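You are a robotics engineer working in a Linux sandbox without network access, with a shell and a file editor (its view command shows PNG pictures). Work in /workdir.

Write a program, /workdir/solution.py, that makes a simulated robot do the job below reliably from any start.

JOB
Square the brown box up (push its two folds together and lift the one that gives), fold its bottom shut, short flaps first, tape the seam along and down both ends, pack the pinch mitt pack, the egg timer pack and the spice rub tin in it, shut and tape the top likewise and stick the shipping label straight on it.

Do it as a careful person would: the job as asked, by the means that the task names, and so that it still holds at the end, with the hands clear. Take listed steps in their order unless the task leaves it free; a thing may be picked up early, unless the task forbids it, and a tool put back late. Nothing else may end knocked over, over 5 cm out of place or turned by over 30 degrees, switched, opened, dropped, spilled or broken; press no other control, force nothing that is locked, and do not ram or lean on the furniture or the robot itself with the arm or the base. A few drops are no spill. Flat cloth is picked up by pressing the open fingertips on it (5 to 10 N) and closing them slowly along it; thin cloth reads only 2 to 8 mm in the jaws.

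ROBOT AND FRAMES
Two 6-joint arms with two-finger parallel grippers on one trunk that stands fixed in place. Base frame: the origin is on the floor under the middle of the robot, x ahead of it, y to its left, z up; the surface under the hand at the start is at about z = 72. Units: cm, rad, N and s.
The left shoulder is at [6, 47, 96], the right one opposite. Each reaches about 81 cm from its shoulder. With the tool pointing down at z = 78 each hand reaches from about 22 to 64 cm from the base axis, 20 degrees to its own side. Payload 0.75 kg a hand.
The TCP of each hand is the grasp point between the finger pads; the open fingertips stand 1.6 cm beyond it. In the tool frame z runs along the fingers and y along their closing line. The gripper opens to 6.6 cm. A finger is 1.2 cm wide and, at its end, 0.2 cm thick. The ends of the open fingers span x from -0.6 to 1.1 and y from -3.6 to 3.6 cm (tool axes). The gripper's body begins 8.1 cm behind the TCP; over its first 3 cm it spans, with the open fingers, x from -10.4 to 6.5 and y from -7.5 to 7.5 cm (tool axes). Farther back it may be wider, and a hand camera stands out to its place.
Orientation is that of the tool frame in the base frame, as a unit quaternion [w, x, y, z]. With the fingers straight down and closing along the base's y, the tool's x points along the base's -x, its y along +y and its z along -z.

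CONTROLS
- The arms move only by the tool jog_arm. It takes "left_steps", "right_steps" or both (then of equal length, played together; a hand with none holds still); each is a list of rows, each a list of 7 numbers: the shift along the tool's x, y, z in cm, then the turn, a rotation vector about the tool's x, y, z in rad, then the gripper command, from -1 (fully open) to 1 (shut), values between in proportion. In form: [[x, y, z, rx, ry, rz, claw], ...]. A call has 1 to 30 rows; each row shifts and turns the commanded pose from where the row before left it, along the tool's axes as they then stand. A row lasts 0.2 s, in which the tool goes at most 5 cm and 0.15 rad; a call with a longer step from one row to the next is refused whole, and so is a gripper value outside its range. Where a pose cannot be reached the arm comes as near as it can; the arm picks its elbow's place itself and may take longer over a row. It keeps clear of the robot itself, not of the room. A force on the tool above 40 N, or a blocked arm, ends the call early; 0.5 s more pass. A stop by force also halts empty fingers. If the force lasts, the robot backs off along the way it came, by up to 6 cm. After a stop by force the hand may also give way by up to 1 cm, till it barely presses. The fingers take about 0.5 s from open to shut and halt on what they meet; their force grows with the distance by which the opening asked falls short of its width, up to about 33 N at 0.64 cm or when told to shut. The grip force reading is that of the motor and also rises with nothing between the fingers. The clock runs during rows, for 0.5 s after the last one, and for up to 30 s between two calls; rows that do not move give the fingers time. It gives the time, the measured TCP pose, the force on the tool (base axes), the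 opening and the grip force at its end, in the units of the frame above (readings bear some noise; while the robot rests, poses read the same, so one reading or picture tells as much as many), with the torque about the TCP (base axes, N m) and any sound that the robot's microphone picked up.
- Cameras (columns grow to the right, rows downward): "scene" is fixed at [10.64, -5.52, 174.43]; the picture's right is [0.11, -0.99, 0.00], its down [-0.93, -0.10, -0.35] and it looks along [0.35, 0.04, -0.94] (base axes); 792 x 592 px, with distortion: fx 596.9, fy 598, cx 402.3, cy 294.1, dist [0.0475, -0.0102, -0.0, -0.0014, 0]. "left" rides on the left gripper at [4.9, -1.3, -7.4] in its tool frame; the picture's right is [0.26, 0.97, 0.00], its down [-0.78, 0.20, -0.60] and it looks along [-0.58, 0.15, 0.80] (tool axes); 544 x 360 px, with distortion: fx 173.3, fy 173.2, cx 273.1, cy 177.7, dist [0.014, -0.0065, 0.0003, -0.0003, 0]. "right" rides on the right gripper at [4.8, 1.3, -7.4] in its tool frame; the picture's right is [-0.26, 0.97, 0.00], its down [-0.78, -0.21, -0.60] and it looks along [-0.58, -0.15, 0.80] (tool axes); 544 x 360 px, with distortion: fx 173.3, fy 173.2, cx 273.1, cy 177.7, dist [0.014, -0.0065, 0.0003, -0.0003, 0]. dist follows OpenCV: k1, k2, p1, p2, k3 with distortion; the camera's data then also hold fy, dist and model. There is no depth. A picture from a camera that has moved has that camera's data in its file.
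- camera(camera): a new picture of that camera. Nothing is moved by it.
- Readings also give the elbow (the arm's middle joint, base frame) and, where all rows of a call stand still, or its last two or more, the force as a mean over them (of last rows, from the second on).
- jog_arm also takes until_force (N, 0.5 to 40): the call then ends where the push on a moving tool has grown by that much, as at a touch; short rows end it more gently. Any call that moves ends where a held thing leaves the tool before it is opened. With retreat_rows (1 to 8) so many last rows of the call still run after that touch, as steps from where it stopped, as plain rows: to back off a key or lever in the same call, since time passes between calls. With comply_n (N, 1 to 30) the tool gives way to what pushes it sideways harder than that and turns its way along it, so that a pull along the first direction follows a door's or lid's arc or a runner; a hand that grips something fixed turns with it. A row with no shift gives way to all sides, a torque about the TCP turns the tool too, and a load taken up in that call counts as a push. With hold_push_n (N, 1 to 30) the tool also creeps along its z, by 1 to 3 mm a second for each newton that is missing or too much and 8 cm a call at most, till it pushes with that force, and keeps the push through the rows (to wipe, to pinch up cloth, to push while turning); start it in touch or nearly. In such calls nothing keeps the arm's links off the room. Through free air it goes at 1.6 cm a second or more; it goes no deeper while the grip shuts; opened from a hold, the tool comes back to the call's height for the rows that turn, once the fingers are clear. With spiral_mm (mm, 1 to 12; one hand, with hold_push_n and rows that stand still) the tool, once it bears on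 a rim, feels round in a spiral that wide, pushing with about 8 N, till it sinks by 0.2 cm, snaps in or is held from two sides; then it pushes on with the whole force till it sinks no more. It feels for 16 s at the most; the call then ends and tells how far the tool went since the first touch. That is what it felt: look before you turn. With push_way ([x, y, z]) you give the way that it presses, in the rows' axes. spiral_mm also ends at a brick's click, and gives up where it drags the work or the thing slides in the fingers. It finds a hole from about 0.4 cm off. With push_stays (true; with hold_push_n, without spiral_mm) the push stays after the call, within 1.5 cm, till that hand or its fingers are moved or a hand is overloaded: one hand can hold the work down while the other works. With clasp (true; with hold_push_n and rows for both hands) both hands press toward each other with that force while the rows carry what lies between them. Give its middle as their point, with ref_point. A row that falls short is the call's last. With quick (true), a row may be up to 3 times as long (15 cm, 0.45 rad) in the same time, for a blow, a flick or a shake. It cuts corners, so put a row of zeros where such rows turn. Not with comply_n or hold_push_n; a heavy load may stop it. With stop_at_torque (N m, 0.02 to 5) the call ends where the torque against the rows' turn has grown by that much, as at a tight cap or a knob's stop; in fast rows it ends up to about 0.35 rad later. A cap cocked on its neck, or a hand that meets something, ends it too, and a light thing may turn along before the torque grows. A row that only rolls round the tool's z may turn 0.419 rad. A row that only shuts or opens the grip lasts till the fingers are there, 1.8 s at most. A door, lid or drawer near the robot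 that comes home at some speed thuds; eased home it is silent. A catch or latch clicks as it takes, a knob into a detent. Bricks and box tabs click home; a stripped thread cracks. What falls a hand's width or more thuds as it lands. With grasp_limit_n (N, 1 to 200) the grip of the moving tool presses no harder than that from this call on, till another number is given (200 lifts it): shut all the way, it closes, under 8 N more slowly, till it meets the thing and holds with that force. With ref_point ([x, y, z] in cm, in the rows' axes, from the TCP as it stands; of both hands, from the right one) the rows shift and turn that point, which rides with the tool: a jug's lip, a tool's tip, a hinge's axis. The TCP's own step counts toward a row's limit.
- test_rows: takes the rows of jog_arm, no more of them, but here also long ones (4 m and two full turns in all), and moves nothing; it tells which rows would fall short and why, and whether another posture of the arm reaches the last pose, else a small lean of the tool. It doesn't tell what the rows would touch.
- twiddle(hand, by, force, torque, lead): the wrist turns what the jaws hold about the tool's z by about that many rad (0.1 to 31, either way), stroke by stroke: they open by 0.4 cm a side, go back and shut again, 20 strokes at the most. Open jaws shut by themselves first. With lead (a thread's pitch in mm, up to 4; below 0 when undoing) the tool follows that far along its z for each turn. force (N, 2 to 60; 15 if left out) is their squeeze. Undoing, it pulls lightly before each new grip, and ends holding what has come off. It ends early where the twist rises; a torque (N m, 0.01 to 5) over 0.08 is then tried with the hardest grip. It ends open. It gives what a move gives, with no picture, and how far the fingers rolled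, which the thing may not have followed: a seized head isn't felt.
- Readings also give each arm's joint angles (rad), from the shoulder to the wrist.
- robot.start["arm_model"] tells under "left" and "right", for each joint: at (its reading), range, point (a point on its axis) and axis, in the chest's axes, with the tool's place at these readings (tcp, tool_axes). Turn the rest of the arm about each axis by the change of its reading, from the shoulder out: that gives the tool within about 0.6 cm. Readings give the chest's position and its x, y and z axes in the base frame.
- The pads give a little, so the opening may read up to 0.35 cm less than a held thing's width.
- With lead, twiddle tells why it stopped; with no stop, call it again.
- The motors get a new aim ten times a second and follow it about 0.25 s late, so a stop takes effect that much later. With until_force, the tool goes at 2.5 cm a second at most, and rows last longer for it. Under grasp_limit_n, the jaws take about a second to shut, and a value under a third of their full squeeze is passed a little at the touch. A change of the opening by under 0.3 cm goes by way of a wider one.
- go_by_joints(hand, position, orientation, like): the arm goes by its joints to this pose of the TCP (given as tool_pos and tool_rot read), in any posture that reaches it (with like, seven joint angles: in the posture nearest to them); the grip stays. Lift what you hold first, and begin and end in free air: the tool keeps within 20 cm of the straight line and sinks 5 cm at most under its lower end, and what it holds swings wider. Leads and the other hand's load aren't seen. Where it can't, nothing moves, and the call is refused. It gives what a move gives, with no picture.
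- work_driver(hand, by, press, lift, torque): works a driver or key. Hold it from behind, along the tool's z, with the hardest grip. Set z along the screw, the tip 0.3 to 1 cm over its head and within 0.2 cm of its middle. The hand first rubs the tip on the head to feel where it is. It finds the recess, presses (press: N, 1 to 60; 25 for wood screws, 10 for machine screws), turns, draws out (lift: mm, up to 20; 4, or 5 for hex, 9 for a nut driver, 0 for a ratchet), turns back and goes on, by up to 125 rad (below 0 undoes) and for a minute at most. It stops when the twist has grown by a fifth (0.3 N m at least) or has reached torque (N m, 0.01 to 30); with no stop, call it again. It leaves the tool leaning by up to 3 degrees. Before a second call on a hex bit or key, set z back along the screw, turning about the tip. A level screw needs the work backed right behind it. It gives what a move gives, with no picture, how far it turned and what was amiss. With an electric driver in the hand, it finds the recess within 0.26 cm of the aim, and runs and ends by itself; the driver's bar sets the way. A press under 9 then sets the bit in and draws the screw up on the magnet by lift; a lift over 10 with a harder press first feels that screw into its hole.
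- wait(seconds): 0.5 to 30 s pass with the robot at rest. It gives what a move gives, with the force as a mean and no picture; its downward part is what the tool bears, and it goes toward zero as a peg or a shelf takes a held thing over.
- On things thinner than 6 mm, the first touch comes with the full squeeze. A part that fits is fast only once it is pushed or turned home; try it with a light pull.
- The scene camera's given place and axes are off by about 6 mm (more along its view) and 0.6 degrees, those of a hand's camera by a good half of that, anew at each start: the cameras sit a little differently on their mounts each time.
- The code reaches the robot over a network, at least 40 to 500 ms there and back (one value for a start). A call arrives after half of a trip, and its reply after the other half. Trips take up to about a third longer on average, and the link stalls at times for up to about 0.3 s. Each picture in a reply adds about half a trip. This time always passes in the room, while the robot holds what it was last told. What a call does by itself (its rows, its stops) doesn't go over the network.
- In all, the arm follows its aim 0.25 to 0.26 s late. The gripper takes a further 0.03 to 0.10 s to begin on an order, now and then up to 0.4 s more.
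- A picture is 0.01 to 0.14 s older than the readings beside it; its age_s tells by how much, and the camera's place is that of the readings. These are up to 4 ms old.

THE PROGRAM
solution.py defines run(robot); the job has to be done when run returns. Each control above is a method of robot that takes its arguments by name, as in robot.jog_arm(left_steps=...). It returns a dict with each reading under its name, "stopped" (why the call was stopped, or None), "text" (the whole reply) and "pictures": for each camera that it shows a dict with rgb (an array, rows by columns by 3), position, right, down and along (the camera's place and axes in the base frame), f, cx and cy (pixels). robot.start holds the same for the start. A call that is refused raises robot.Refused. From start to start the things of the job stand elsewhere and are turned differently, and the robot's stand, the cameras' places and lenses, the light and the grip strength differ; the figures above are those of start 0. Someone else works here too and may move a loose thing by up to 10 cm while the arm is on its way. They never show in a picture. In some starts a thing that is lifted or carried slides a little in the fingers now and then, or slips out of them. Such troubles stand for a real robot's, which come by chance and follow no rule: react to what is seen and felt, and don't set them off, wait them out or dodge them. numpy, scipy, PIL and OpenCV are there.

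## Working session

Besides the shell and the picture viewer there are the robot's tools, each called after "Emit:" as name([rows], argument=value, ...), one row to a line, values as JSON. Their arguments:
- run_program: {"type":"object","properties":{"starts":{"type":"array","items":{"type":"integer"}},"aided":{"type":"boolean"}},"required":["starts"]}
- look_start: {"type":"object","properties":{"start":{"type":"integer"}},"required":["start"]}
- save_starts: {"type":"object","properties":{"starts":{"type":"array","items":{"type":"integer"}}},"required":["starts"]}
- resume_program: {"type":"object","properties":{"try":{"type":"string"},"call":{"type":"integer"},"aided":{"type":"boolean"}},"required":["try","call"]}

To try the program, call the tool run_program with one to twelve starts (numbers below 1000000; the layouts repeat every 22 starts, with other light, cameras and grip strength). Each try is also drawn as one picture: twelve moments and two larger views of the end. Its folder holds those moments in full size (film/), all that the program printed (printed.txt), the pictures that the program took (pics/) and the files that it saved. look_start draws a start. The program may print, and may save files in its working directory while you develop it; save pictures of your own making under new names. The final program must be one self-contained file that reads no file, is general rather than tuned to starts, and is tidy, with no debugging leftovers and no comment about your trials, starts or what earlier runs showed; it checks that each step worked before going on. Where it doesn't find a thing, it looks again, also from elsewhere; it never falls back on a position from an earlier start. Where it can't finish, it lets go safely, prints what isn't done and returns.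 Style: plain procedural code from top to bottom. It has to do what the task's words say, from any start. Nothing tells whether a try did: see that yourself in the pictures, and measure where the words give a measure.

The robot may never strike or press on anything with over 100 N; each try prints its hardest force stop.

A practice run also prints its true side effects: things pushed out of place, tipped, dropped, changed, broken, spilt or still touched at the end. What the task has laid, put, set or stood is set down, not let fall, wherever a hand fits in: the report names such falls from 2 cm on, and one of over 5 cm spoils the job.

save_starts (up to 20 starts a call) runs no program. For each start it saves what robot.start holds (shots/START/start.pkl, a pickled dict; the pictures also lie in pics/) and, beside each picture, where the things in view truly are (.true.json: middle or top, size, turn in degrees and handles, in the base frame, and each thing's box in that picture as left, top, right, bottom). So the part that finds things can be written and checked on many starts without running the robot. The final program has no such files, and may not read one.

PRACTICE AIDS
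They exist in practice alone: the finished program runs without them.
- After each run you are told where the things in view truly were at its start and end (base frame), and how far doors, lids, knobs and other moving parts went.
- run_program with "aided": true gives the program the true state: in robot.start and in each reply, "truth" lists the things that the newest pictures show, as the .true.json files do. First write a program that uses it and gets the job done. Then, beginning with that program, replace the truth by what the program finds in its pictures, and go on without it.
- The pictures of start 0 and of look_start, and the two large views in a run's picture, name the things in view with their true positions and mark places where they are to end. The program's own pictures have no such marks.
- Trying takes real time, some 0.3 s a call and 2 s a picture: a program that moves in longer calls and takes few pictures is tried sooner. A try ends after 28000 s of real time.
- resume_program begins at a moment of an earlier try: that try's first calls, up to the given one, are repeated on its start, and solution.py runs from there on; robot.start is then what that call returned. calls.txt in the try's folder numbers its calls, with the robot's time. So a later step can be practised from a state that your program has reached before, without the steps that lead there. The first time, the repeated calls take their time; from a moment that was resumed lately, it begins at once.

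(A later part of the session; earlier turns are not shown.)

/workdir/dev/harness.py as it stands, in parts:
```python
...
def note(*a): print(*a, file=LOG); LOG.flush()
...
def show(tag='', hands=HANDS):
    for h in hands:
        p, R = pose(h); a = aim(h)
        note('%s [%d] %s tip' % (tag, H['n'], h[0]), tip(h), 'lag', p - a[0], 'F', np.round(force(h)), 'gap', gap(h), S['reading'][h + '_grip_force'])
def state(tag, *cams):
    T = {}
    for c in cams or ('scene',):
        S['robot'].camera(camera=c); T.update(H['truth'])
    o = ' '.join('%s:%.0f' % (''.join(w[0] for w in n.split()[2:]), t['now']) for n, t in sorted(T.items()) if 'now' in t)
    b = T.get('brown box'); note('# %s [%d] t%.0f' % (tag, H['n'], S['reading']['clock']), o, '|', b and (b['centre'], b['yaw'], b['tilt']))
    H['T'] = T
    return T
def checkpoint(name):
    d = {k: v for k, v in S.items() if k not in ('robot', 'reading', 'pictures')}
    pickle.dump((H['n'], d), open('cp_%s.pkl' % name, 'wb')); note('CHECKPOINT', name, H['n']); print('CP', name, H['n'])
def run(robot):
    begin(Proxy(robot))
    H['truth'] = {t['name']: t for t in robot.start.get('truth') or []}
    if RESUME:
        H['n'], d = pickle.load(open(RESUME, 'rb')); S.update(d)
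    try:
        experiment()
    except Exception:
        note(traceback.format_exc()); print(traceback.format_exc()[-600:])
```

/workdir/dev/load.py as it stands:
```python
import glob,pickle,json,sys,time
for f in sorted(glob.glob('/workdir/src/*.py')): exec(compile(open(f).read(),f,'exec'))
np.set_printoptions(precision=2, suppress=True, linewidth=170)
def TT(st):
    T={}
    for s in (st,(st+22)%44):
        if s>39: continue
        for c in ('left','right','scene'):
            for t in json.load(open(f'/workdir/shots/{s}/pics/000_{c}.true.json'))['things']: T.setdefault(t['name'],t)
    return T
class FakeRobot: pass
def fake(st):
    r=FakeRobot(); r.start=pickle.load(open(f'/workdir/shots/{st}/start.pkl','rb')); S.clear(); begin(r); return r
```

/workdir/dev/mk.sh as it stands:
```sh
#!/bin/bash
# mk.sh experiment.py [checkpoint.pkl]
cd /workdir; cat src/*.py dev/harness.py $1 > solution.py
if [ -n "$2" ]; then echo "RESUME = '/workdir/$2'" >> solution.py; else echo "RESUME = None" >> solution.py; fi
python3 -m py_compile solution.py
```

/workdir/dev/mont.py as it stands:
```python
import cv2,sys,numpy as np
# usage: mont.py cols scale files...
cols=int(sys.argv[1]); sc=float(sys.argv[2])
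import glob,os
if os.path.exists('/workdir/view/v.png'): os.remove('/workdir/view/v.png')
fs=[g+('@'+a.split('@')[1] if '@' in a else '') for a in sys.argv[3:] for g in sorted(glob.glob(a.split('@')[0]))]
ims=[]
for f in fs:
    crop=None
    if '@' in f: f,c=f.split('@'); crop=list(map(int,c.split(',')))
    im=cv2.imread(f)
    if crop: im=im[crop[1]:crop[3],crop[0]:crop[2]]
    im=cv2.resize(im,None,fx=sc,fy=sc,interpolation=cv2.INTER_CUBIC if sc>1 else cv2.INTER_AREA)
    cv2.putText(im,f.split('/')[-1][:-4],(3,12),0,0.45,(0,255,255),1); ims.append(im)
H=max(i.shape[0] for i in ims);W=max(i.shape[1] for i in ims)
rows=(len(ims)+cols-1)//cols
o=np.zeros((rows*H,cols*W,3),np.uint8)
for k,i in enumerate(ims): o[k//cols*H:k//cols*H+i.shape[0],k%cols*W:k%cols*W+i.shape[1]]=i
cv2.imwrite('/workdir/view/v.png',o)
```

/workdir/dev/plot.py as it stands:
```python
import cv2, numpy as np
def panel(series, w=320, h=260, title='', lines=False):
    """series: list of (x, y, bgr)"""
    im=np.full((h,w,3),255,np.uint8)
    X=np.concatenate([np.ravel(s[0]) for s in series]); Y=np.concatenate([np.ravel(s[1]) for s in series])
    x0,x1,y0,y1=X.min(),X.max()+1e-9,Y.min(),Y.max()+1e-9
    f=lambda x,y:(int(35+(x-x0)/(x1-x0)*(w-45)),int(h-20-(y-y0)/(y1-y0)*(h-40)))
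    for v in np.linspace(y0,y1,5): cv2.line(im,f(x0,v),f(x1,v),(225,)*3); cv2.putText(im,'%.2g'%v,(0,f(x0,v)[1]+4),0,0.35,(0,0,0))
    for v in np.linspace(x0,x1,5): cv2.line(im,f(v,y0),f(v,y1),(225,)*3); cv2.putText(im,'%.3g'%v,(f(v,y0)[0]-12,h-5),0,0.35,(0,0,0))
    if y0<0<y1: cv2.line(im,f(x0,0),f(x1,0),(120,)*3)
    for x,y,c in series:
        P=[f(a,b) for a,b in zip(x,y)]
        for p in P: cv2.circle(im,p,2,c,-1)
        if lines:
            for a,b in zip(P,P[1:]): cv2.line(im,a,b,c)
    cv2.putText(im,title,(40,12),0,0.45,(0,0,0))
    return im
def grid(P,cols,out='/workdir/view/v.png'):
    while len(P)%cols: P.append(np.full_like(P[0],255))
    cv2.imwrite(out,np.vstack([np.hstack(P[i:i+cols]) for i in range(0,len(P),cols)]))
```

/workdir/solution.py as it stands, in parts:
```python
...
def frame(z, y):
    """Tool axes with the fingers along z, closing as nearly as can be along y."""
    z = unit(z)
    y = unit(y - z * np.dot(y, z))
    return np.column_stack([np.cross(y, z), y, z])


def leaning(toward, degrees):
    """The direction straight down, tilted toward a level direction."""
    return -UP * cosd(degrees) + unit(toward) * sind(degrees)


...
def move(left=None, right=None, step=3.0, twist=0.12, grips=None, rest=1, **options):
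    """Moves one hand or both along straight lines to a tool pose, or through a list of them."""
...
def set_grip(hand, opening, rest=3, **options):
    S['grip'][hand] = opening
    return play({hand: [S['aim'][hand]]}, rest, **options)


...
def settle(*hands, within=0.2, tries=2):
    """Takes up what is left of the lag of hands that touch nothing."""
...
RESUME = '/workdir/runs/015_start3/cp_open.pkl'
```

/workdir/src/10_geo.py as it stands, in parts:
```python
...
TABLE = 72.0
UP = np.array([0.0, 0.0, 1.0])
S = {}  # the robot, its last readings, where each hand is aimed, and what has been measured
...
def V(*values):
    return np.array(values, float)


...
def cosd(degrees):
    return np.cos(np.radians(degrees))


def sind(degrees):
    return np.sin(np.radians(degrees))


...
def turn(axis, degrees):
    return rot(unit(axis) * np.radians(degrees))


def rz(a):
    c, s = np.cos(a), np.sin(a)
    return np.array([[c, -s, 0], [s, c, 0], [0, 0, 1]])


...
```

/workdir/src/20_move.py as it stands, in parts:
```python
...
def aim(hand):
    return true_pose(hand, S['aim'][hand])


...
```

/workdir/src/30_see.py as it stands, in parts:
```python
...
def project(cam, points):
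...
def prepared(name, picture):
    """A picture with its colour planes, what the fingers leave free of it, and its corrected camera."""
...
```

Emit:
resume_program(try="017_start3", call=77, aided=true)

```text
start 3: the program ran to its end; ended at 190 s after 24 calls; force stops 0; side effects: parcel gun is still touched; picture: runs/019_start3/film.png
truly, at the start (base frame, cm): brown box middle [39.9, -10.8, 72.2], turned -73.0 degrees; pinch mitt pack middle [47.4, 15.0, 74.4], turned 37.0 degrees; brown box inside top [35.6, -12.2, 80.3], turned -73.0 degrees; egg timer pack middle [41.5, 21.8, 74.2], turned 41.0 degrees; spice rub tin middle [35.5, 28.8, 74.4], turned 41.0 degrees; shipping label middle [66.6, 18.4, 79.5], turned -83.0 degrees; brown box left bottom flap middle [30.3, -9.6, 72.8], turned to 0.0 degrees (shut 90.0, open 0.0); prize tray middle [41.5, 21.8, 72.4], turned 41.0 degrees; brown box left wall middle [38.7, -7.0, 72.8], turned to 2.0 degrees (shut 90.0, open 0.0); brown box front bottom flap middle [31.2, -13.6, 72.2], turned to 0.0 degrees (shut 90.0, open 0.0); brown box left top flap middle [47.0, -4.4, 72.8], turned to 0.0 degrees (shut 90.0, open 0.0); brown box front top flap middle [48.6, -8.1, 72.2], turned to 0.0 degrees (shut 90.0, open 0.0); brown box back bottom flap middle [35.9, -28.8, 73.1], turned to 0.0 degrees (shut 90.0, open 0.0); brown box back wall middle [44.7, -26.1, 73.1], turned to 178.0 degrees (shut 90.0, open 0.0); brown box back top flap middle [53.4, -23.4, 73.1], turned to 0.0 degrees (shut 90.0, open 0.0); brown box right bottom flap middle [37.5, -32.5, 72.5], turned to -0.0 degrees (shut 90.0, open 0.0)
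truly, at the end (base frame, cm): brown box middle [40.6, -6.5, 72.2], turned -76.0 degrees; pinch mitt pack middle [47.5, 17.2, 74.4], turned 39.0 degrees; egg timer pack middle [41.4, 23.8, 74.2], turned 42.0 degrees; shipping label middle [66.6, 18.4, 79.5], turned -83.0 degrees; red tape gun middle [42.3, -50.6, 79.9], turned -8.0 degrees; brown box left wall middle [37.7, 5.5, 80.4], turned to 91.4 degrees (shut 90.0, open 0.0); brown box left bottom flap middle [29.2, 3.5, 80.4], turned to 0.0 degrees (shut 90.0, open 0.0); prize tray middle [41.4, 23.9, 72.4], turned 43.0 degrees; brown box left top flap middle [46.3, 7.5, 80.4], turned to 1.3 degrees (shut 90.0, open 0.0); brown box back wall middle [40.5, -6.1, 88.5], turned to 88.6 degrees (shut 90.0, open 0.0); brown box back bottom flap middle [31.7, -8.3, 88.5], turned to 0.0 degrees (shut 90.0, open 0.0); brown box back top flap middle [49.4, -4.0, 88.6], turned to -0.3 degrees (shut 90.0, open 0.0); brown box front bottom flap middle [31.8, -8.7, 72.2], turned to 0.9 degrees (shut 90.0, open 0.0); brown box right bottom flap middle [34.9, -20.2, 80.4], turned to -0.0 degrees (shut 90.0, open 0.0); brown box front top flap middle [49.5, -4.4, 72.2], turned to 0.0 degrees (shut 90.0, open 0.0); brown box right wall middle [43.4, -18.2, 80.4], turned to 91.4 degrees (shut 90.0, open 0.0)
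truly, parts that move: brown box left bottom flap turns from 90 (shut) to 0 (open) degrees: 0 at the start, 0 to 0 on the way, 0 at the end; brown box left wall turns from 90 (shut) to 0 (open) degrees: 2 at the start, 2 to 91.4 on the way, 91.4 at the end; brown box front bottom flap turns from 90 (shut) to 0 (open) degrees: 0 at the start, 0 to 0.9 on the way, 0.9 at the end; brown box left top flap turns from 90 (shut) to 0 (open) degrees: 0 at the start, 0 to 1.3 on the way, 1.3 at the end; brown box front top flap turns from 90 (shut) to 0 (open) degrees: 0 at the start, 0 to 0 on the way, 0 at the end; brown box back bottom flap turns from 90 (shut) to 0 (open) degrees: 0 at the start, 0 to 0 on the way, 0 at the end; brown box back wall turns from 90 (shut) to 0 (open) degrees: 178 at the start, 88.6 to 178 on the way, 88.6 at the end; brown box back top flap turns from 90 (shut) to 0 (open) degrees: 0 at the start, -0.3 to 0 on the way, -0.3 at the end
CP atgun 73
CP gun 79
```

```bash
cd /workdir; dev/L 220 | grep -v '^# g' | tail -22; R=$(ls -d runs/* | tail -1); python3 dev/mont.py 3 1.2 "$R/*_right.png"
```

```text
runs/019_start3
{'name': 'red tape gun', 'centre': [42.2, -50.3, 74.9], 'size': [30.7, 12.5, 5.8], 'yaw': -7.0, 'tilt': 0, 'foot_top_z': [72.0, 77.8], 'handles': [[32.7, -50.8, 74.9]]}
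{'name': 'red tape gun', 'centre': [42.2, -50.3, 74.9], 'size': [30.7, 12.5, 5.8], 'yaw': -7.0, 'tilt': 0, 'foot_top_z': [72.0, 77.8], 'handles': [[32.7, -50.8, 74.9]]}
{'name': 'red tape gun', 'centre': [42.2, -50.3, 74.9], 'size': [30.7, 12.5, 5.8], 'yaw': -7.0, 'tilt': 0, 'foot_top_z': [72.0, 77.8], 'handles': [[32.7, -50.8, 74.9]]}
{'name': 'red tape gun', 'centre': [42.2, -50.3, 74.9], 'size': [30.7, 12.5, 5.8], 'yaw': -7.0, 'tilt': 0, 'foot_top_z': [72.0, 77.8], 'handles': [[32.7, -50.8, 74.9]]}
{'name': 'red tape gun', 'centre': [42.2, -50.3, 74.9], 'size': [30.7, 12.5, 5.8], 'yaw': -7.0, 'tilt': 0, 'foot_top_z': [72.0, 77.8], 'handles': [[32.7, -50.8, 74.9]]}
{'name': 'red tape gun', 'centre': [42.2, -50.3, 74.9], 'size': [30.7, 12.5, 5.8], 'yaw': -7.0, 'tilt': 0, 'foot_top_z': [72.0, 77.8], 'handles': [[32.7, -50.8, 74.9]]}
# at [73] t181 bbf:0 btf:-0 bw:89 fbf:1 ftf:0 lbf:0 ltf:1 lw:91 rbf:-0 rw:91 | ([40.6, -6.5, 72.2], -76.0, 0)
CHECKPOINT atgun 73
grip [74] r tip [ 34.26 -50.94  73.02] lag [-0.04  0.1   0.02] F [ 5. -1. -4.] gap 2.19 23.8
# at [75] t184 bbf:0 btf:-0 bw:89 fbf:1 ftf:0 lbf:0 ltf:1 lw:91 rbf:-0 rw:91 | ([40.6, -6.5, 72.2], -76.0, 0)
{'name': 'red tape gun', 'centre': [42.2, -50.4, 74.9], 'size': [30.7, 12.5, 5.8], 'yaw': -6.0, 'tilt': 0, 'foot_top_z': [72.0, 77.8], 'handles': [[32.7, -51.1, 74.9]]}
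lift [76] r tip [ 34.16 -50.88  84.62] lag [-0.12  0.16 -0.38] F [  1.  -0. -13.] gap 2.19 24.3
# up [78] t187 bbf:0 btf:-0 bw:89 fbf:1 ftf:0 lbf:0 ltf:1 lw:91 rbf:-0 rw:91 | ([40.6, -6.5, 72.2], -76.0, 0)
{'name': 'red tape gun', 'centre': [41.7, -50.4, 82.1], 'size': [30.7, 12.5, 5.8], 'yaw': -7.0, 'tilt': 32, 'foot_top_z': [71.6, 92.7], 'handles': [[33.6, -51.1, 87.0]]} [[-0.99  0.12 -0.  ]
 [ 0.12  0.99 -0.  ]
 [ 0.   -0.   -1.  ]] [[-0.99  0.12 -0.01]
 [ 0.12  0.99  0.  ]
 [ 0.01  0.   -1.  ]]
down [79] r tip [ 34.41 -50.95  81.03] lag [0.11 0.09 0.03] F [ 2. -0.  5.] gap 2.19 24.1
[-0.12, 0.13, -0.1]
CHECKPOINT gun 79
```

View /workdir/view/v.png

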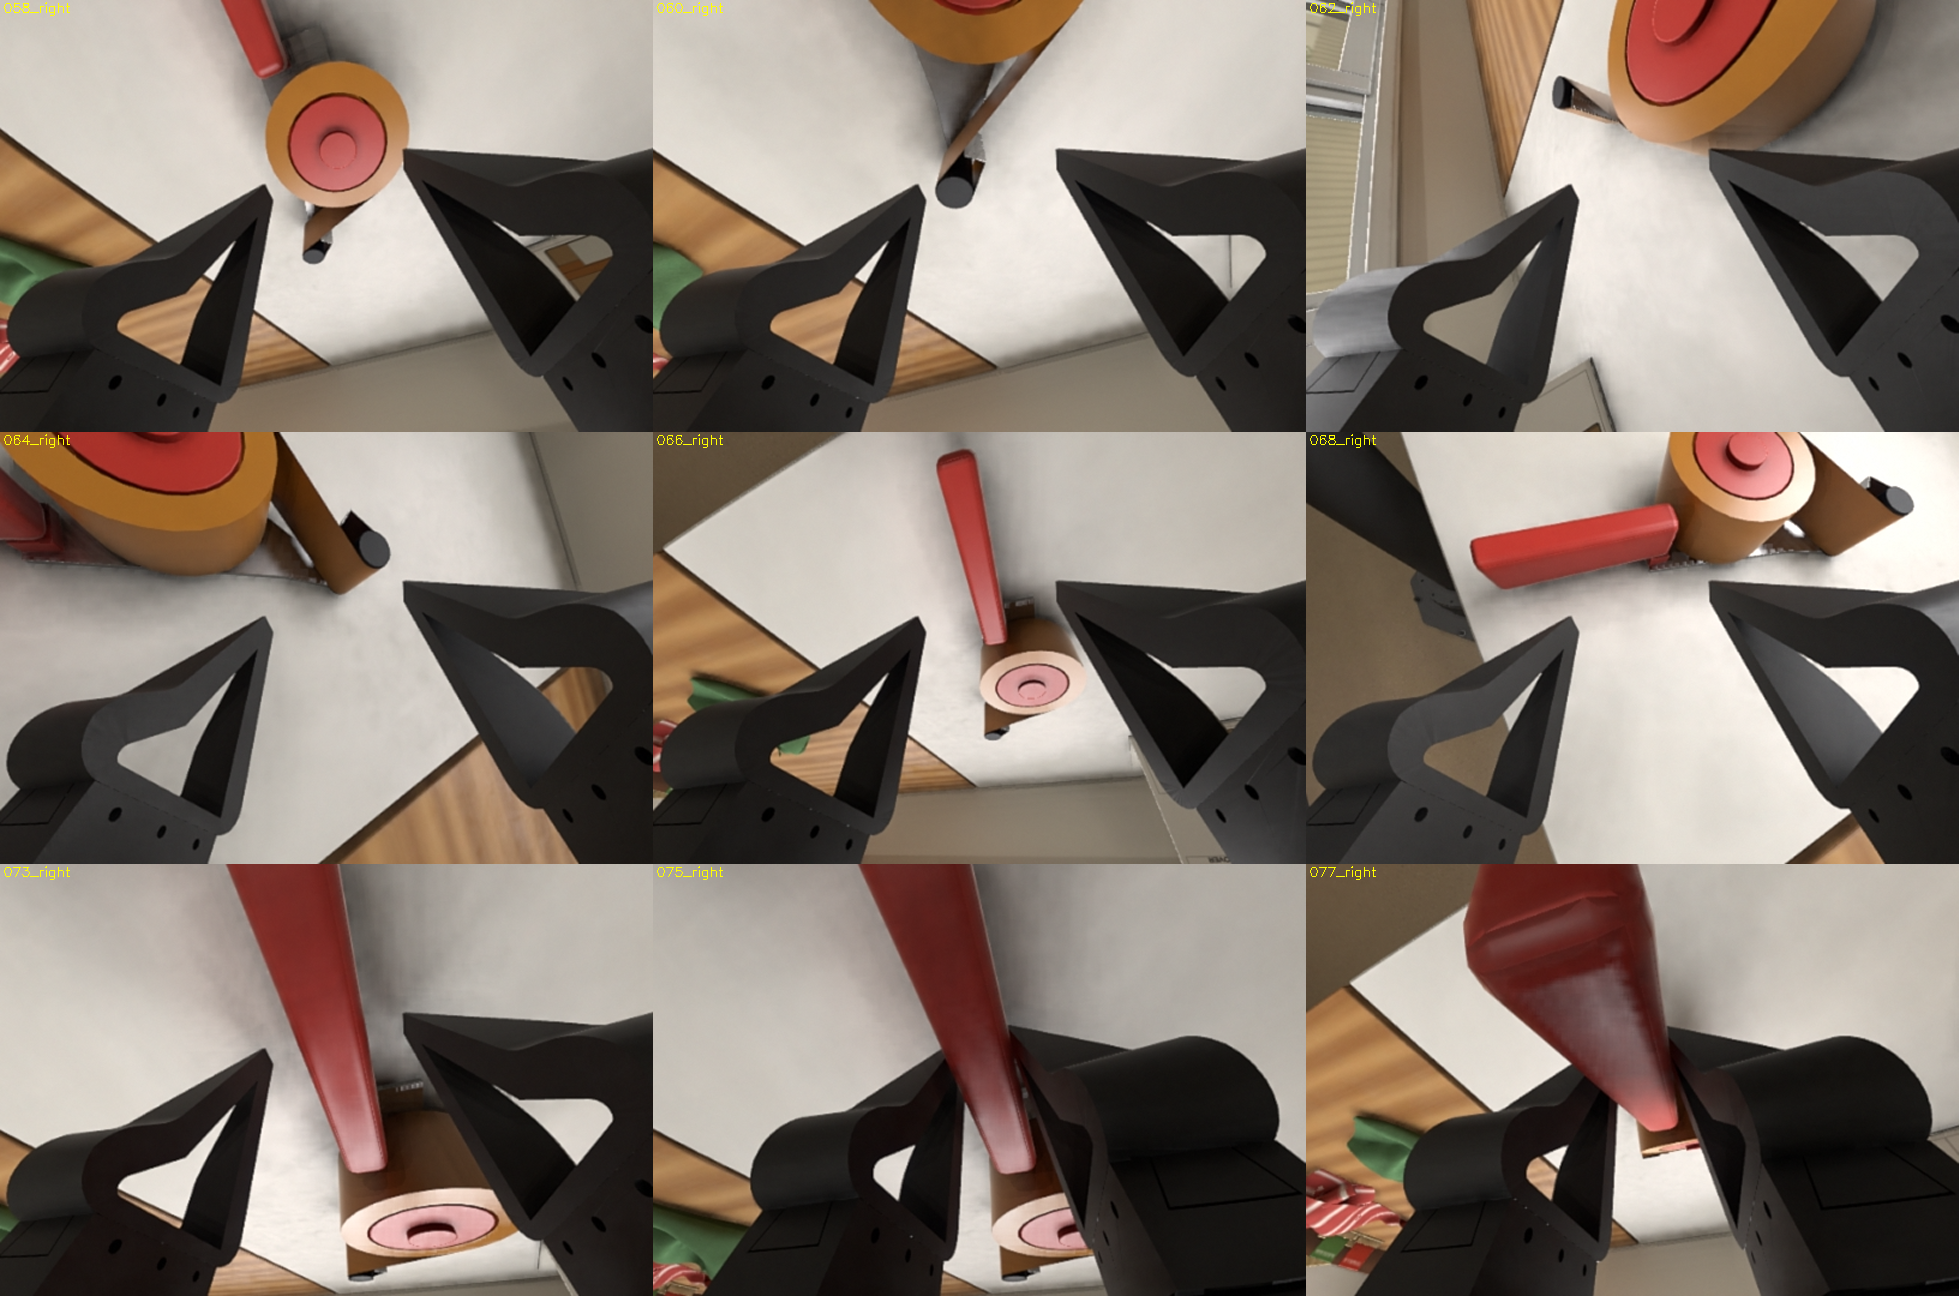

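```bash
cd /workdir && cat >> dev/load.py <<'EOF'
def shot(path):
    pic,T,rd,err,se=pickle.load(open(path,'rb')); S.update(reading=rd,error=err)
    if se is not None: S['scene error']=se
    return prepared(path.split('_')[-1][:-4],pic),T
def rectify(cam,origin,a,b,ar,br,k=30):
    u,v=np.meshgrid(np.arange(ar[0],ar[1],1/k),np.arange(br[1],br[0],-1/k))
    im=cv2.remap(cam['rgb'],*[np.ascontiguousarray(x) for x in np.moveaxis(project(cam,origin+u[...,None]*a+v[...,None]*b).astype(np.float32),-1,0)],cv2.INTER_CUBIC)[:,:,::-1].copy()
    for x in range(int(np.ceil(ar[0])),int(ar[1])+1):
        for y in range(int(np.ceil(br[0])),int(br[1])+1):
            cv2.circle(im,(int((x-ar[0])*k),int((br[1]-y)*k)),2 if x%5==0 and y%5==0 else 1,(255,255,0) if x%5==0 or y%5==0 else (0,200,0),-1)
        if x%5==0: cv2.putText(im,str(x),(int((x-ar[0])*k),12),0,0.45,(255,0,0))
    for y in range(int(np.ceil(br[0])),int(br[1])+1):
        if y%5==0: cv2.putText(im,str(y),(0,int((br[1]-y)*k)),0,0.45,(255,0,0))
    return im
EOF
cat > dev/t15.py <<'EOF'
exec(open('dev/load.py').read()); exec(open('dev/plot.py').read())
g=V(42.2,-50.3,72); G=rz(np.radians(-7)); u,v=G[:,0],G[:,1]; R='runs/019_start3/'
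P=[]
for f,z in (('058',5.4),('060',5.4),('060',0.3),('058',0.3)):
    cam,T=shot(R+f+'_right.pkl'); P.append(rectify(cam,g+UP*z,u,v,(-16,17),(-8,8),28))
for f,vv in (('068',-2.8),('064',-5.5)):
    cam,T=shot(R+f+'_right.pkl'); P.append(rectify(cam,g+v*vv,u,UP,(-16,17),(-4,12),28))
grid(P,2)
EOF
python3 dev/t15.py
```

```text
(no output)
```

View /workdir/view/v.png

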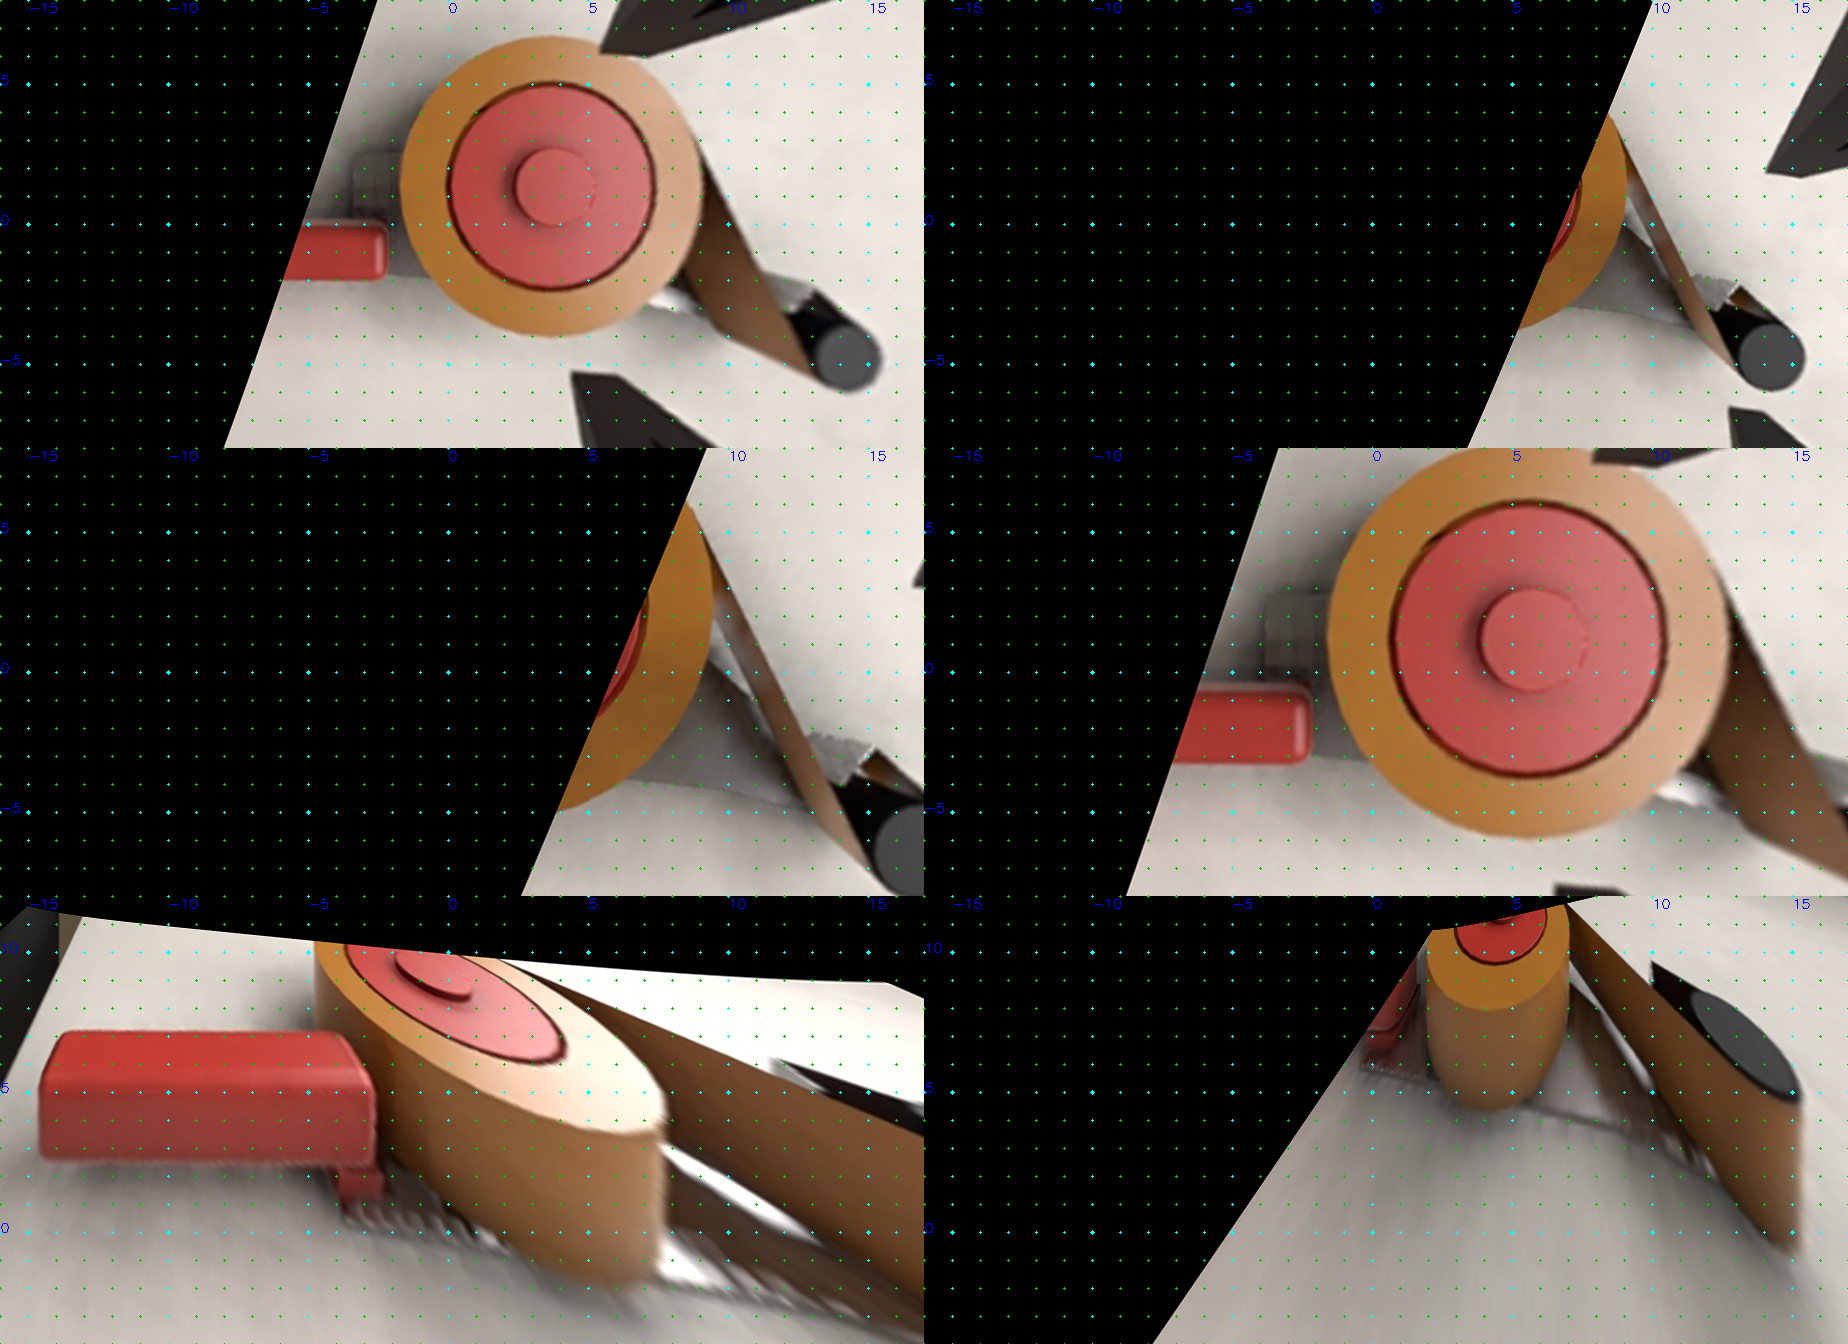

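```bash
cd /workdir
python3 - <<'EOF'
s=open('/workdir/dev/harness.py').read()
s=s.replace("H['n'], d = pickle.load(open(RESUME, 'rb')); S.update(d)","H['n'], d = pickle.load(open(RESUME, 'rb')); S.update(d); H['n'] = CALL or H['n']")
open('/workdir/dev/harness.py','w').write(s)
s=open('/workdir/dev/mk.sh').read()
s=s.replace("python3 -m","echo \"CALL = ${3:-0}\" >> solution.py\npython3 -m")
open('/workdir/dev/mk.sh','w').write(s)
EOF
cat > dev/e9.py <<'EOF'
def gun():
    S['robot'].camera(camera='right'); t = H['truth'].get('red tape gun')
    if not t: S['robot'].camera(camera='scene'); t = H['truth'].get('red tape gun')
    return t
def experiment():
    for u, z, a in ((-4.5, 74.9, 0), (-4.5, 74.1, 0), (-4.5, 75.6, 0), (-4.5, 74.5, 30), (-4.3, 74.7, 55)):
        t = gun(); g = V(*t['centre']); G = rz(np.radians(t['yaw']))
        R = frame(leaning(G[:, 0], a), G[:, 1]); p = g + G @ V(u, -1.5, z - 74.9)
        move(right=(p + UP * 2.5, R), step=1.5); move(right=(p, R), step=1.5); settle('right')
        set_grip('right', 0); show('grip', ['right'])
        move(right=(p + UP * 4, R), step=0.7); show('lift', ['right']); t = gun(); note(u, z, a, t['centre'], t['tilt'], S['reading']['right_wrist_torque'])
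        S['reading'] = S['robot'].wait(seconds=10); t = gun(); note('   later', t['centre'], t['tilt'])
        move(right=(p + UP * 0.3, R), step=0.7); set_grip('right', 6.6)
EOF
dev/mk.sh dev/e9.py runs/019_start3/cp_atgun.pkl 95; head -100 runs/019_start3/calls.txt | tail -8
```

```text
93 179.9 s jog_arm
94 181.2 s jog_arm
95 181.4 s camera
96 183.8 s jog_arm
97 184.1 s camera
98 186.9 s jog_arm
99 187.2 s camera
100 187.7 s camera
```

Emit:
resume_program(try="019_start3", call=95, aided=true)

```text
start 3: the program ran to its end; ended at 302 s after 52 calls; force stops 2, the hardest at 58 N; side effects: parcel gun is still touched; picture: runs/020_start3/film.png
truly, at the start (base frame, cm): brown box middle [39.9, -10.8, 72.2], turned -73.0 degrees; pinch mitt pack middle [47.4, 15.0, 74.4], turned 37.0 degrees; brown box inside top [35.6, -12.2, 80.3], turned -73.0 degrees; egg timer pack middle [41.5, 21.8, 74.2], turned 41.0 degrees; spice rub tin middle [35.5, 28.8, 74.4], turned 41.0 degrees; shipping label middle [66.6, 18.4, 79.5], turned -83.0 degrees; brown box left bottom flap middle [30.3, -9.6, 72.8], turned to 0.0 degrees (shut 90.0, open 0.0); prize tray middle [41.5, 21.8, 72.4], turned 41.0 degrees; brown box left wall middle [38.7, -7.0, 72.8], turned to 2.0 degrees (shut 90.0, open 0.0); brown box front bottom flap middle [31.2, -13.6, 72.2], turned to 0.0 degrees (shut 90.0, open 0.0); brown box left top flap middle [47.0, -4.4, 72.8], turned to 0.0 degrees (shut 90.0, open 0.0); brown box front top flap middle [48.6, -8.1, 72.2], turned to 0.0 degrees (shut 90.0, open 0.0); brown box back bottom flap middle [35.9, -28.8, 73.1], turned to 0.0 degrees (shut 90.0, open 0.0); brown box back wall middle [44.7, -26.1, 73.1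], turned to 178.0 degrees (shut 90.0, open 0.0); brown box back top flap middle [53.4, -23.4, 73.1], turned to 0.0 degrees (shut 90.0, open 0.0); brown box right bottom flap middle [37.5, -32.5, 72.5], turned to -0.0 degrees (shut 90.0, open 0.0)
truly, at the end (base frame, cm): brown box middle [40.6, -6.5, 72.2], turned -76.0 degrees; pinch mitt pack middle [47.5, 17.2, 74.4], turned 39.0 degrees; egg timer pack middle [41.4, 23.8, 74.2], turned 42.0 degrees; shipping label middle [66.6, 18.4, 79.5], turned -83.0 degrees; red tape gun middle [41.8, -51.5, 75.3], turned -9.0 degrees; brown box left wall middle [37.7, 5.5, 80.4], turned to 91.4 degrees (shut 90.0, open 0.0); brown box left bottom flap middle [29.2, 3.5, 80.4], turned to 0.0 degrees (shut 90.0, open 0.0); prize tray middle [41.4, 23.9, 72.4], turned 43.0 degrees; brown box left top flap middle [46.3, 7.5, 80.4], turned to 1.3 degrees (shut 90.0, open 0.0); brown box back wall middle [40.5, -6.1, 88.5], turned to 88.6 degrees (shut 90.0, open 0.0); brown box back bottom flap middle [31.7, -8.3, 88.5], turned to 0.0 degrees (shut 90.0, open 0.0); brown box back top flap middle [49.4, -4.0, 88.6], turned to -0.3 degrees (shut 90.0, open 0.0); brown box front bottom flap middle [31.8, -8.7, 72.2], turned to 0.9 degrees (shut 90.0, open 0.0); brown box right bottom flap middle [34.9, -20.2, 80.4], turned to -0.0 degrees (shut 90.0, open 0.0); brown box front top flap middle [49.5, -4.4, 72.2], turned to 0.0 degrees (shut 90.0, open 0.0); brown box right wall middle [43.4, -18.2, 80.4], turned to 91.4 degrees (shut 90.0, open 0.0)
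truly, parts that move: brown box left bottom flap turns from 90 (shut) to 0 (open) degrees: 0 at the start, 0 to 0 on the way, 0 at the end; brown box left wall turns from 90 (shut) to 0 (open) degrees: 2 at the start, 2 to 91.4 on the way, 91.4 at the end; brown box front bottom flap turns from 90 (shut) to 0 (open) degrees: 0 at the start, 0 to 0.9 on the way, 0.9 at the end; brown box left top flap turns from 90 (shut) to 0 (open) degrees: 0 at the start, 0 to 1.3 on the way, 1.3 at the end; brown box front top flap turns from 90 (shut) to 0 (open) degrees: 0 at the start, 0 to 0 on the way, 0 at the end; brown box back bottom flap turns from 90 (shut) to 0 (open) degrees: 0 at the start, 0 to 0 on the way, 0 at the end; brown box back wall turns from 90 (shut) to 0 (open) degrees: 178 at the start, 88.6 to 178 on the way, 88.6 at the end; brown box back top flap turns from 90 (shut) to 0 (open) degrees: 0 at the start, -0.3 to 0 on the way, -0.3 at the end
```

```bash
cd /workdir; dev/L
```

```text
runs/020_start3
grip [99] r tip [ 37.38 -51.19  73.35] lag [0.07 0.02 0.05] F [-6.  0.  4.] gap 2.19 24.0
lift [100] r tip [ 37.13 -51.09  77.02] lag [-0.16  0.11 -0.28] F [ -1.   1. -14.] gap 2.19 23.7
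-4.5 74.9 0 [42.1, -50.4, 77.6] 11 [-0.15, -0.02, 0.12]
   later [42.4, -50.4, 77.8] 12
grip [111] r tip [ 37.23 -51.35  72.44] lag [ 0.04 -0.12 -0.06] F [2. 0. 4.] gap 2.19 24.3
lift [112] r tip [ 36.76 -51.28  76.2 ] lag [-0.4  -0.06 -0.31] F [  2.   0. -12.] gap 2.19 24.1
-4.5 74.1 0 [41.9, -50.6, 77.6] 11 [-0.12, 0.2, 0.04]
   later [42.1, -50.6, 77.7] 12
grip [121] r tip [ 37.07 -51.45  73.9 ] lag [ 0.1  -0.01 -0.1 ] F [-2. -0.  4.] gap 2.18 23.4
lift [122] r tip [ 36.72 -51.49  77.54] lag [-0.23 -0.06 -0.46] F [ -1.   1. -14.] gap 2.18 23.5
-4.5 75.6 0 [41.5, -50.8, 77.6] 11 [-0.17, -0.03, 0.15]
   later [41.8, -50.9, 77.8] 12
grip [131] r tip [ 37.7  -52.    73.02] lag [ 0.1  -0.03  0.03] F [-7.  1.  7.] gap 2.19 24.0
lift [132] r tip [ 37.4  -51.88  76.62] lag [-0.17  0.07 -0.36] F [  9.  -2. -15.] gap 2.19 24.0
-4.5 74.5 30 [41.5, -51.3, 77.8] 9 [-0.05, 0.32, 0.08]
   later [41.4, -51.3, 77.9] 9
   call 140 ['stopped in row 3 (right hand): the force on the tool passed its limit at 58 N (the readings are from after the stop); the commanded pose is now the measured
grip [141] r tip [ 38.89 -52.27  75.43] lag [-0.02  0.05  0.  ] F [ 5. -0.  2.] gap 2.18 24.2
lift [142] r tip [ 37.62 -52.04  76.88] lag [-0.62  0.15 -0.67] F [  1.  -2. -22.] gap 2.18 24.0
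-4.3 74.7 55 [40.8, -51.4, 76.4] 4 [-0.02, -0.05, 0.04]
   later [40.6, -51.3, 76.5] 3
   call 146 ['stopped in row 7 (right hand): the force on the tool passed its limit at 44 N (the readings are from after the stop); the commanded pose is now the measured
```

```bash
cd /workdir && cat > dev/gunlib.py <<'EOF'
ROLLER, GRIP = V(14.2, -5.2, 0), V(-4.5, -1.7, 0)
TG = np.diag([-1.0, 1, -1])
def gun_tool(point, G, at=ROLLER):
    return point + G @ (GRIP - at), G @ TG
def gun_low(G):
    a = np.linspace(0, 6.3, 24)[:, None]; ring = np.hstack([np.cos(a), np.sin(a), 0 * a])
    P = np.vstack([ROLLER + 1.2 * ring + V(0, 0, w) for w in (-2.9, 2.6)] + [V(3.6, 0.8, w) + 5.5 * ring for w in (-2.5, 2.5)] + [V(-3.5, v, -2.9)[None] for v in (-2.8, 2)])
    return ((P - GRIP) @ G.T)[:, 2].min()
def roll_over(p, G0):
    way = []
    for r in range(10, 91, 10):
        G = G0 @ turn((1, 0, 0), r) @ turn((0, 0, 1), -np.interp(r, (45, 90), (0, 20)))
        way.append((V(p[0], p[1], TABLE - gun_low(G)) - G0[:, 1] * 3 * r / 90, G @ TG))
    return way
def upright(heading, lean):
    """tool z along heading; handle leaning by lean toward the way of travel"""
    z = V(cosd(heading), sind(heading), 0); t = np.cross(UP, z)
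    u = -UP * cosd(lean) - t * sind(lean)
    return np.column_stack([u, np.cross(-z, u), -z])
def gun():
    S['robot'].camera(camera='right'); t = H['truth'].get('red tape gun')
    if not t: S['robot'].camera(camera='scene'); t = H['truth'].get('red tape gun')
    return t
EOF
cat dev/gunlib.py > dev/e10.py; cat >> dev/e10.py <<'EOF'
def experiment():
    g = V(42.2, -50.3, 74.9); G0 = rz(np.radians(-7)); p = g + G0 @ V(-4.5, -1.5, -0.3); R = G0 @ TG
    move(right=(p, R), step=1.5); settle('right'); set_grip('right', 0)
    way = roll_over(p, G0)
    for k in (0, 3, 6):
        move(right=way[k:k + 3], step=1, twist=0.08); show('roll', ['right']); note(gun()); state('r')
    p, R = aim('right')
    move(right=(p + UP * 17 + G0[:, 0] * 6, upright(83, 20) @ TG), step=1.5, twist=0.1); show('up', ['right']); note(gun()); state('r')
    move(right=gun_tool(V(42, -46, 77), upright(10, 25)), step=1.5, twist=0.1); show('there', ['right']); note(gun()); state('r', 'scene', 'right')
    settle('right'); checkpoint('gunup')
    G = upright(10, 25); t = V(-sind(10), cosd(10), 0); o = V(42, -46, 73.2)
    for z in (1, 0.5, 0, -0.5): move(right=gun_tool(o + UP * z, G), step=0.5, rest=2); show('z', ['right']); note(S['reading']['right_wrist_torque'])
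    for d in (4, 8, 12): move(right=gun_tool(o - UP * 0.5 + t * d, G), step=0.5); show('go', ['right']); note(S['reading']['right_wrist_torque']); state('r', 'scene', 'right')
    checkpoint('laid')
    move(right=gun_tool(o + UP * 4 + t * 13, G), step=0.5); show('off', ['right']); state('r', 'scene', 'right')
EOF
dev/mk.sh dev/e10.py runs/019_start3/cp_atgun.pkl 95
```

```text
(no output)
```

Emit:
resume_program(try="019_start3", call=95, aided=true)

```text
start 3: the program ran to its end; ended at 202 s after 15 calls; force stops 0; side effects: parcel gun is still touched; picture: runs/021_start3/film.png
truly, at the start (base frame, cm): brown box middle [39.9, -10.8, 72.2], turned -73.0 degrees; pinch mitt pack middle [47.4, 15.0, 74.4], turned 37.0 degrees; brown box inside top [35.6, -12.2, 80.3], turned -73.0 degrees; egg timer pack middle [41.5, 21.8, 74.2], turned 41.0 degrees; spice rub tin middle [35.5, 28.8, 74.4], turned 41.0 degrees; shipping label middle [66.6, 18.4, 79.5], turned -83.0 degrees; brown box left bottom flap middle [30.3, -9.6, 72.8], turned to 0.0 degrees (shut 90.0, open 0.0); prize tray middle [41.5, 21.8, 72.4], turned 41.0 degrees; brown box left wall middle [38.7, -7.0, 72.8], turned to 2.0 degrees (shut 90.0, open 0.0); brown box front bottom flap middle [31.2, -13.6, 72.2], turned to 0.0 degrees (shut 90.0, open 0.0); brown box left top flap middle [47.0, -4.4, 72.8], turned to 0.0 degrees (shut 90.0, open 0.0); brown box front top flap middle [48.6, -8.1, 72.2], turned to 0.0 degrees (shut 90.0, open 0.0); brown box back bottom flap middle [35.9, -28.8, 73.1], turned to 0.0 degrees (shut 90.0, open 0.0); brown box back wall middle [44.7, -26.1, 73.1], turned to 178.0 degrees (shut 90.0, open 0.0); brown box back top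 flap middle [53.4, -23.4, 73.1], turned to 0.0 degrees (shut 90.0, open 0.0); brown box right bottom flap middle [37.5, -32.5, 72.5], turned to -0.0 degrees (shut 90.0, open 0.0)
truly, at the end (base frame, cm): brown box middle [40.6, -6.5, 72.2], turned -76.0 degrees; pinch mitt pack middle [47.5, 17.2, 74.4], turned 39.0 degrees; egg timer pack middle [41.4, 23.8, 74.2], turned 42.0 degrees; shipping label middle [66.6, 18.4, 79.5], turned -83.0 degrees; red tape gun middle [46.0, -56.2, 95.4], turned -4.0 degrees; brown box left wall middle [37.7, 5.5, 80.4], turned to 91.4 degrees (shut 90.0, open 0.0); brown box left bottom flap middle [29.2, 3.5, 80.4], turned to 0.0 degrees (shut 90.0, open 0.0); prize tray middle [41.4, 23.9, 72.4], turned 43.0 degrees; brown box left top flap middle [46.3, 7.5, 80.4], turned to 1.3 degrees (shut 90.0, open 0.0); brown box back wall middle [40.5, -6.1, 88.5], turned to 88.6 degrees (shut 90.0, open 0.0); brown box back bottom flap middle [31.7, -8.3, 88.5], turned to 0.0 degrees (shut 90.0, open 0.0); brown box back top flap middle [49.4, -4.0, 88.6], turned to -0.3 degrees (shut 90.0, open 0.0); brown box front bottom flap middle [31.8, -8.7, 72.2], turned to 0.9 degrees (shut 90.0, open 0.0); brown box front top flap middle [49.5, -4.4, 72.2], turned to 0.0 degrees (shut 90.0, open 0.0); label feeder middle [69.2, 18.7, 75.7], turned -83.0 degrees; brown box right wall middle [43.4, -18.2, 80.4], turned to 91.4 degrees (shut 90.0, open 0.0)
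truly, parts that move: brown box left bottom flap turns from 90 (shut) to 0 (open) degrees: 0 at the start, 0 to 0 on the way, 0 at the end; brown box left wall turns from 90 (shut) to 0 (open) degrees: 2 at the start, 2 to 91.4 on the way, 91.4 at the end; brown box front bottom flap turns from 90 (shut) to 0 (open) degrees: 0 at the start, 0 to 0.9 on the way, 0.9 at the end; brown box left top flap turns from 90 (shut) to 0 (open) degrees: 0 at the start, 0 to 1.3 on the way, 1.3 at the end; brown box front top flap turns from 90 (shut) to 0 (open) degrees: 0 at the start, 0 to 0 on the way, 0 at the end; brown box back bottom flap turns from 90 (shut) to 0 (open) degrees: 0 at the start, 0 to 0 on the way, 0 at the end; brown box back wall turns from 90 (shut) to 0 (open) degrees: 178 at the start, 88.6 to 178 on the way, 88.6 at the end; brown box back top flap turns from 90 (shut) to 0 (open) degrees: 0 at the start, -0.3 to 0 on the way, -0.3 at the end
Traceback (most recent call last):
  File "solution.py", line 766, in run
    experiment()
    ~~~~~~~~~~^^
  File "solution.py", line 800, in experiment
    move(right=gun_tool(V(42, -46, 77), upright(10, 25)), step=1.5, twist=0.1); show('there', ['right']); note(gun()); state('r', 'scene', 'right')
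    ~~~~^^^^^^^^^^^^^^^^^^^^^^^^^^^^^^^^^^^^^^^^^^^^^^^^^^^^^^^^^^^^^^^^^^^^^^
  File "solution.py", line 301, in move
    raise Trouble('the %s hand cannot follow its way' % hand)
<run_path>.Trouble: the right hand cannot follow its way
```

```bash
cd /workdir; dev/L 200 | grep -v '^# r';  R=$(ls -d runs/* | tail -1); python3 dev/mont.py 3 0.8 "$R/*_scene.png"
```

```text
runs/021_start3
roll [99] r tip [ 37.46 -51.36  75.24] lag [ 0.19  0.05 -0.24] F [-5.  3.  1.] gap 2.16 24.1
{'name': 'red tape gun', 'centre': [42.1, -51.8, 77.7], 'size': [30.7, 12.5, 5.8], 'yaw': -7.0, 'tilt': 29, 'foot_top_z': [71.7, 83.7], 'handles': [[32.6, -52.2, 77.1]]}
roll [102] r tip [ 37.42 -51.66  78.29] lag [ 0.21  0.15 -0.3 ] F [-7.  6.  2.] gap 2.18 24.1
{'name': 'red tape gun', 'centre': [42.1, -53.7, 80.1], 'size': [30.7, 12.5, 5.8], 'yaw': -9.0, 'tilt': 59, 'foot_top_z': [71.3, 89.0], 'handles': [[32.6, -53.1, 79.9]]}
roll [105] r tip [ 37.49 -52.6   82.76] lag [ 0.35 -0.   -0.18] F [-5.  6.  4.] gap 2.18 23.9
{'name': 'red tape gun', 'centre': [42.1, -55.5, 82.7], 'size': [30.7, 12.5, 5.8], 'yaw': -6.0, 'tilt': 89, 'foot_top_z': [71.6, 93.8], 'handles': [[32.8, -54.6, 84.3]]}
up [108] r tip [ 43.33 -53.3   99.36] lag [ 0.08  0.05 -0.75] F [  0.   0. -13.] gap 2.18 24.0
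{'name': 'red tape gun', 'centre': [46.0, -56.1, 95.4], 'size': [30.7, 12.5, 5.8], 'yaw': -4.0, 'tilt': 91, 'foot_top_z': [78.8, 111.9], 'handles': [[41.5, -55.8, 103.7]]}
Traceback (most recent call last):
  File "solution.py", line 766, in run
    experiment()
    ~~~~~~~~~~^^
  File "solution.py", line 800, in experiment
    move(right=gun_tool(V(42, -46, 77), upright(10, 25)), step=1.5, twist=0.1); show('there', ['right']); note(gun()); state('r', 'scene', 'right')
    ~~~~^^^^^^^^^^^^^^^^^^^^^^^^^^^^^^^^^^^^^^^^^^^^^^^^^^^^^^^^^^^^^^^^^^^^^^
  File "solution.py", line 301, in move
    raise Trouble('the %s hand cannot follow its way' % hand)
<run_path>.Trouble: the right hand cannot follow its way
```

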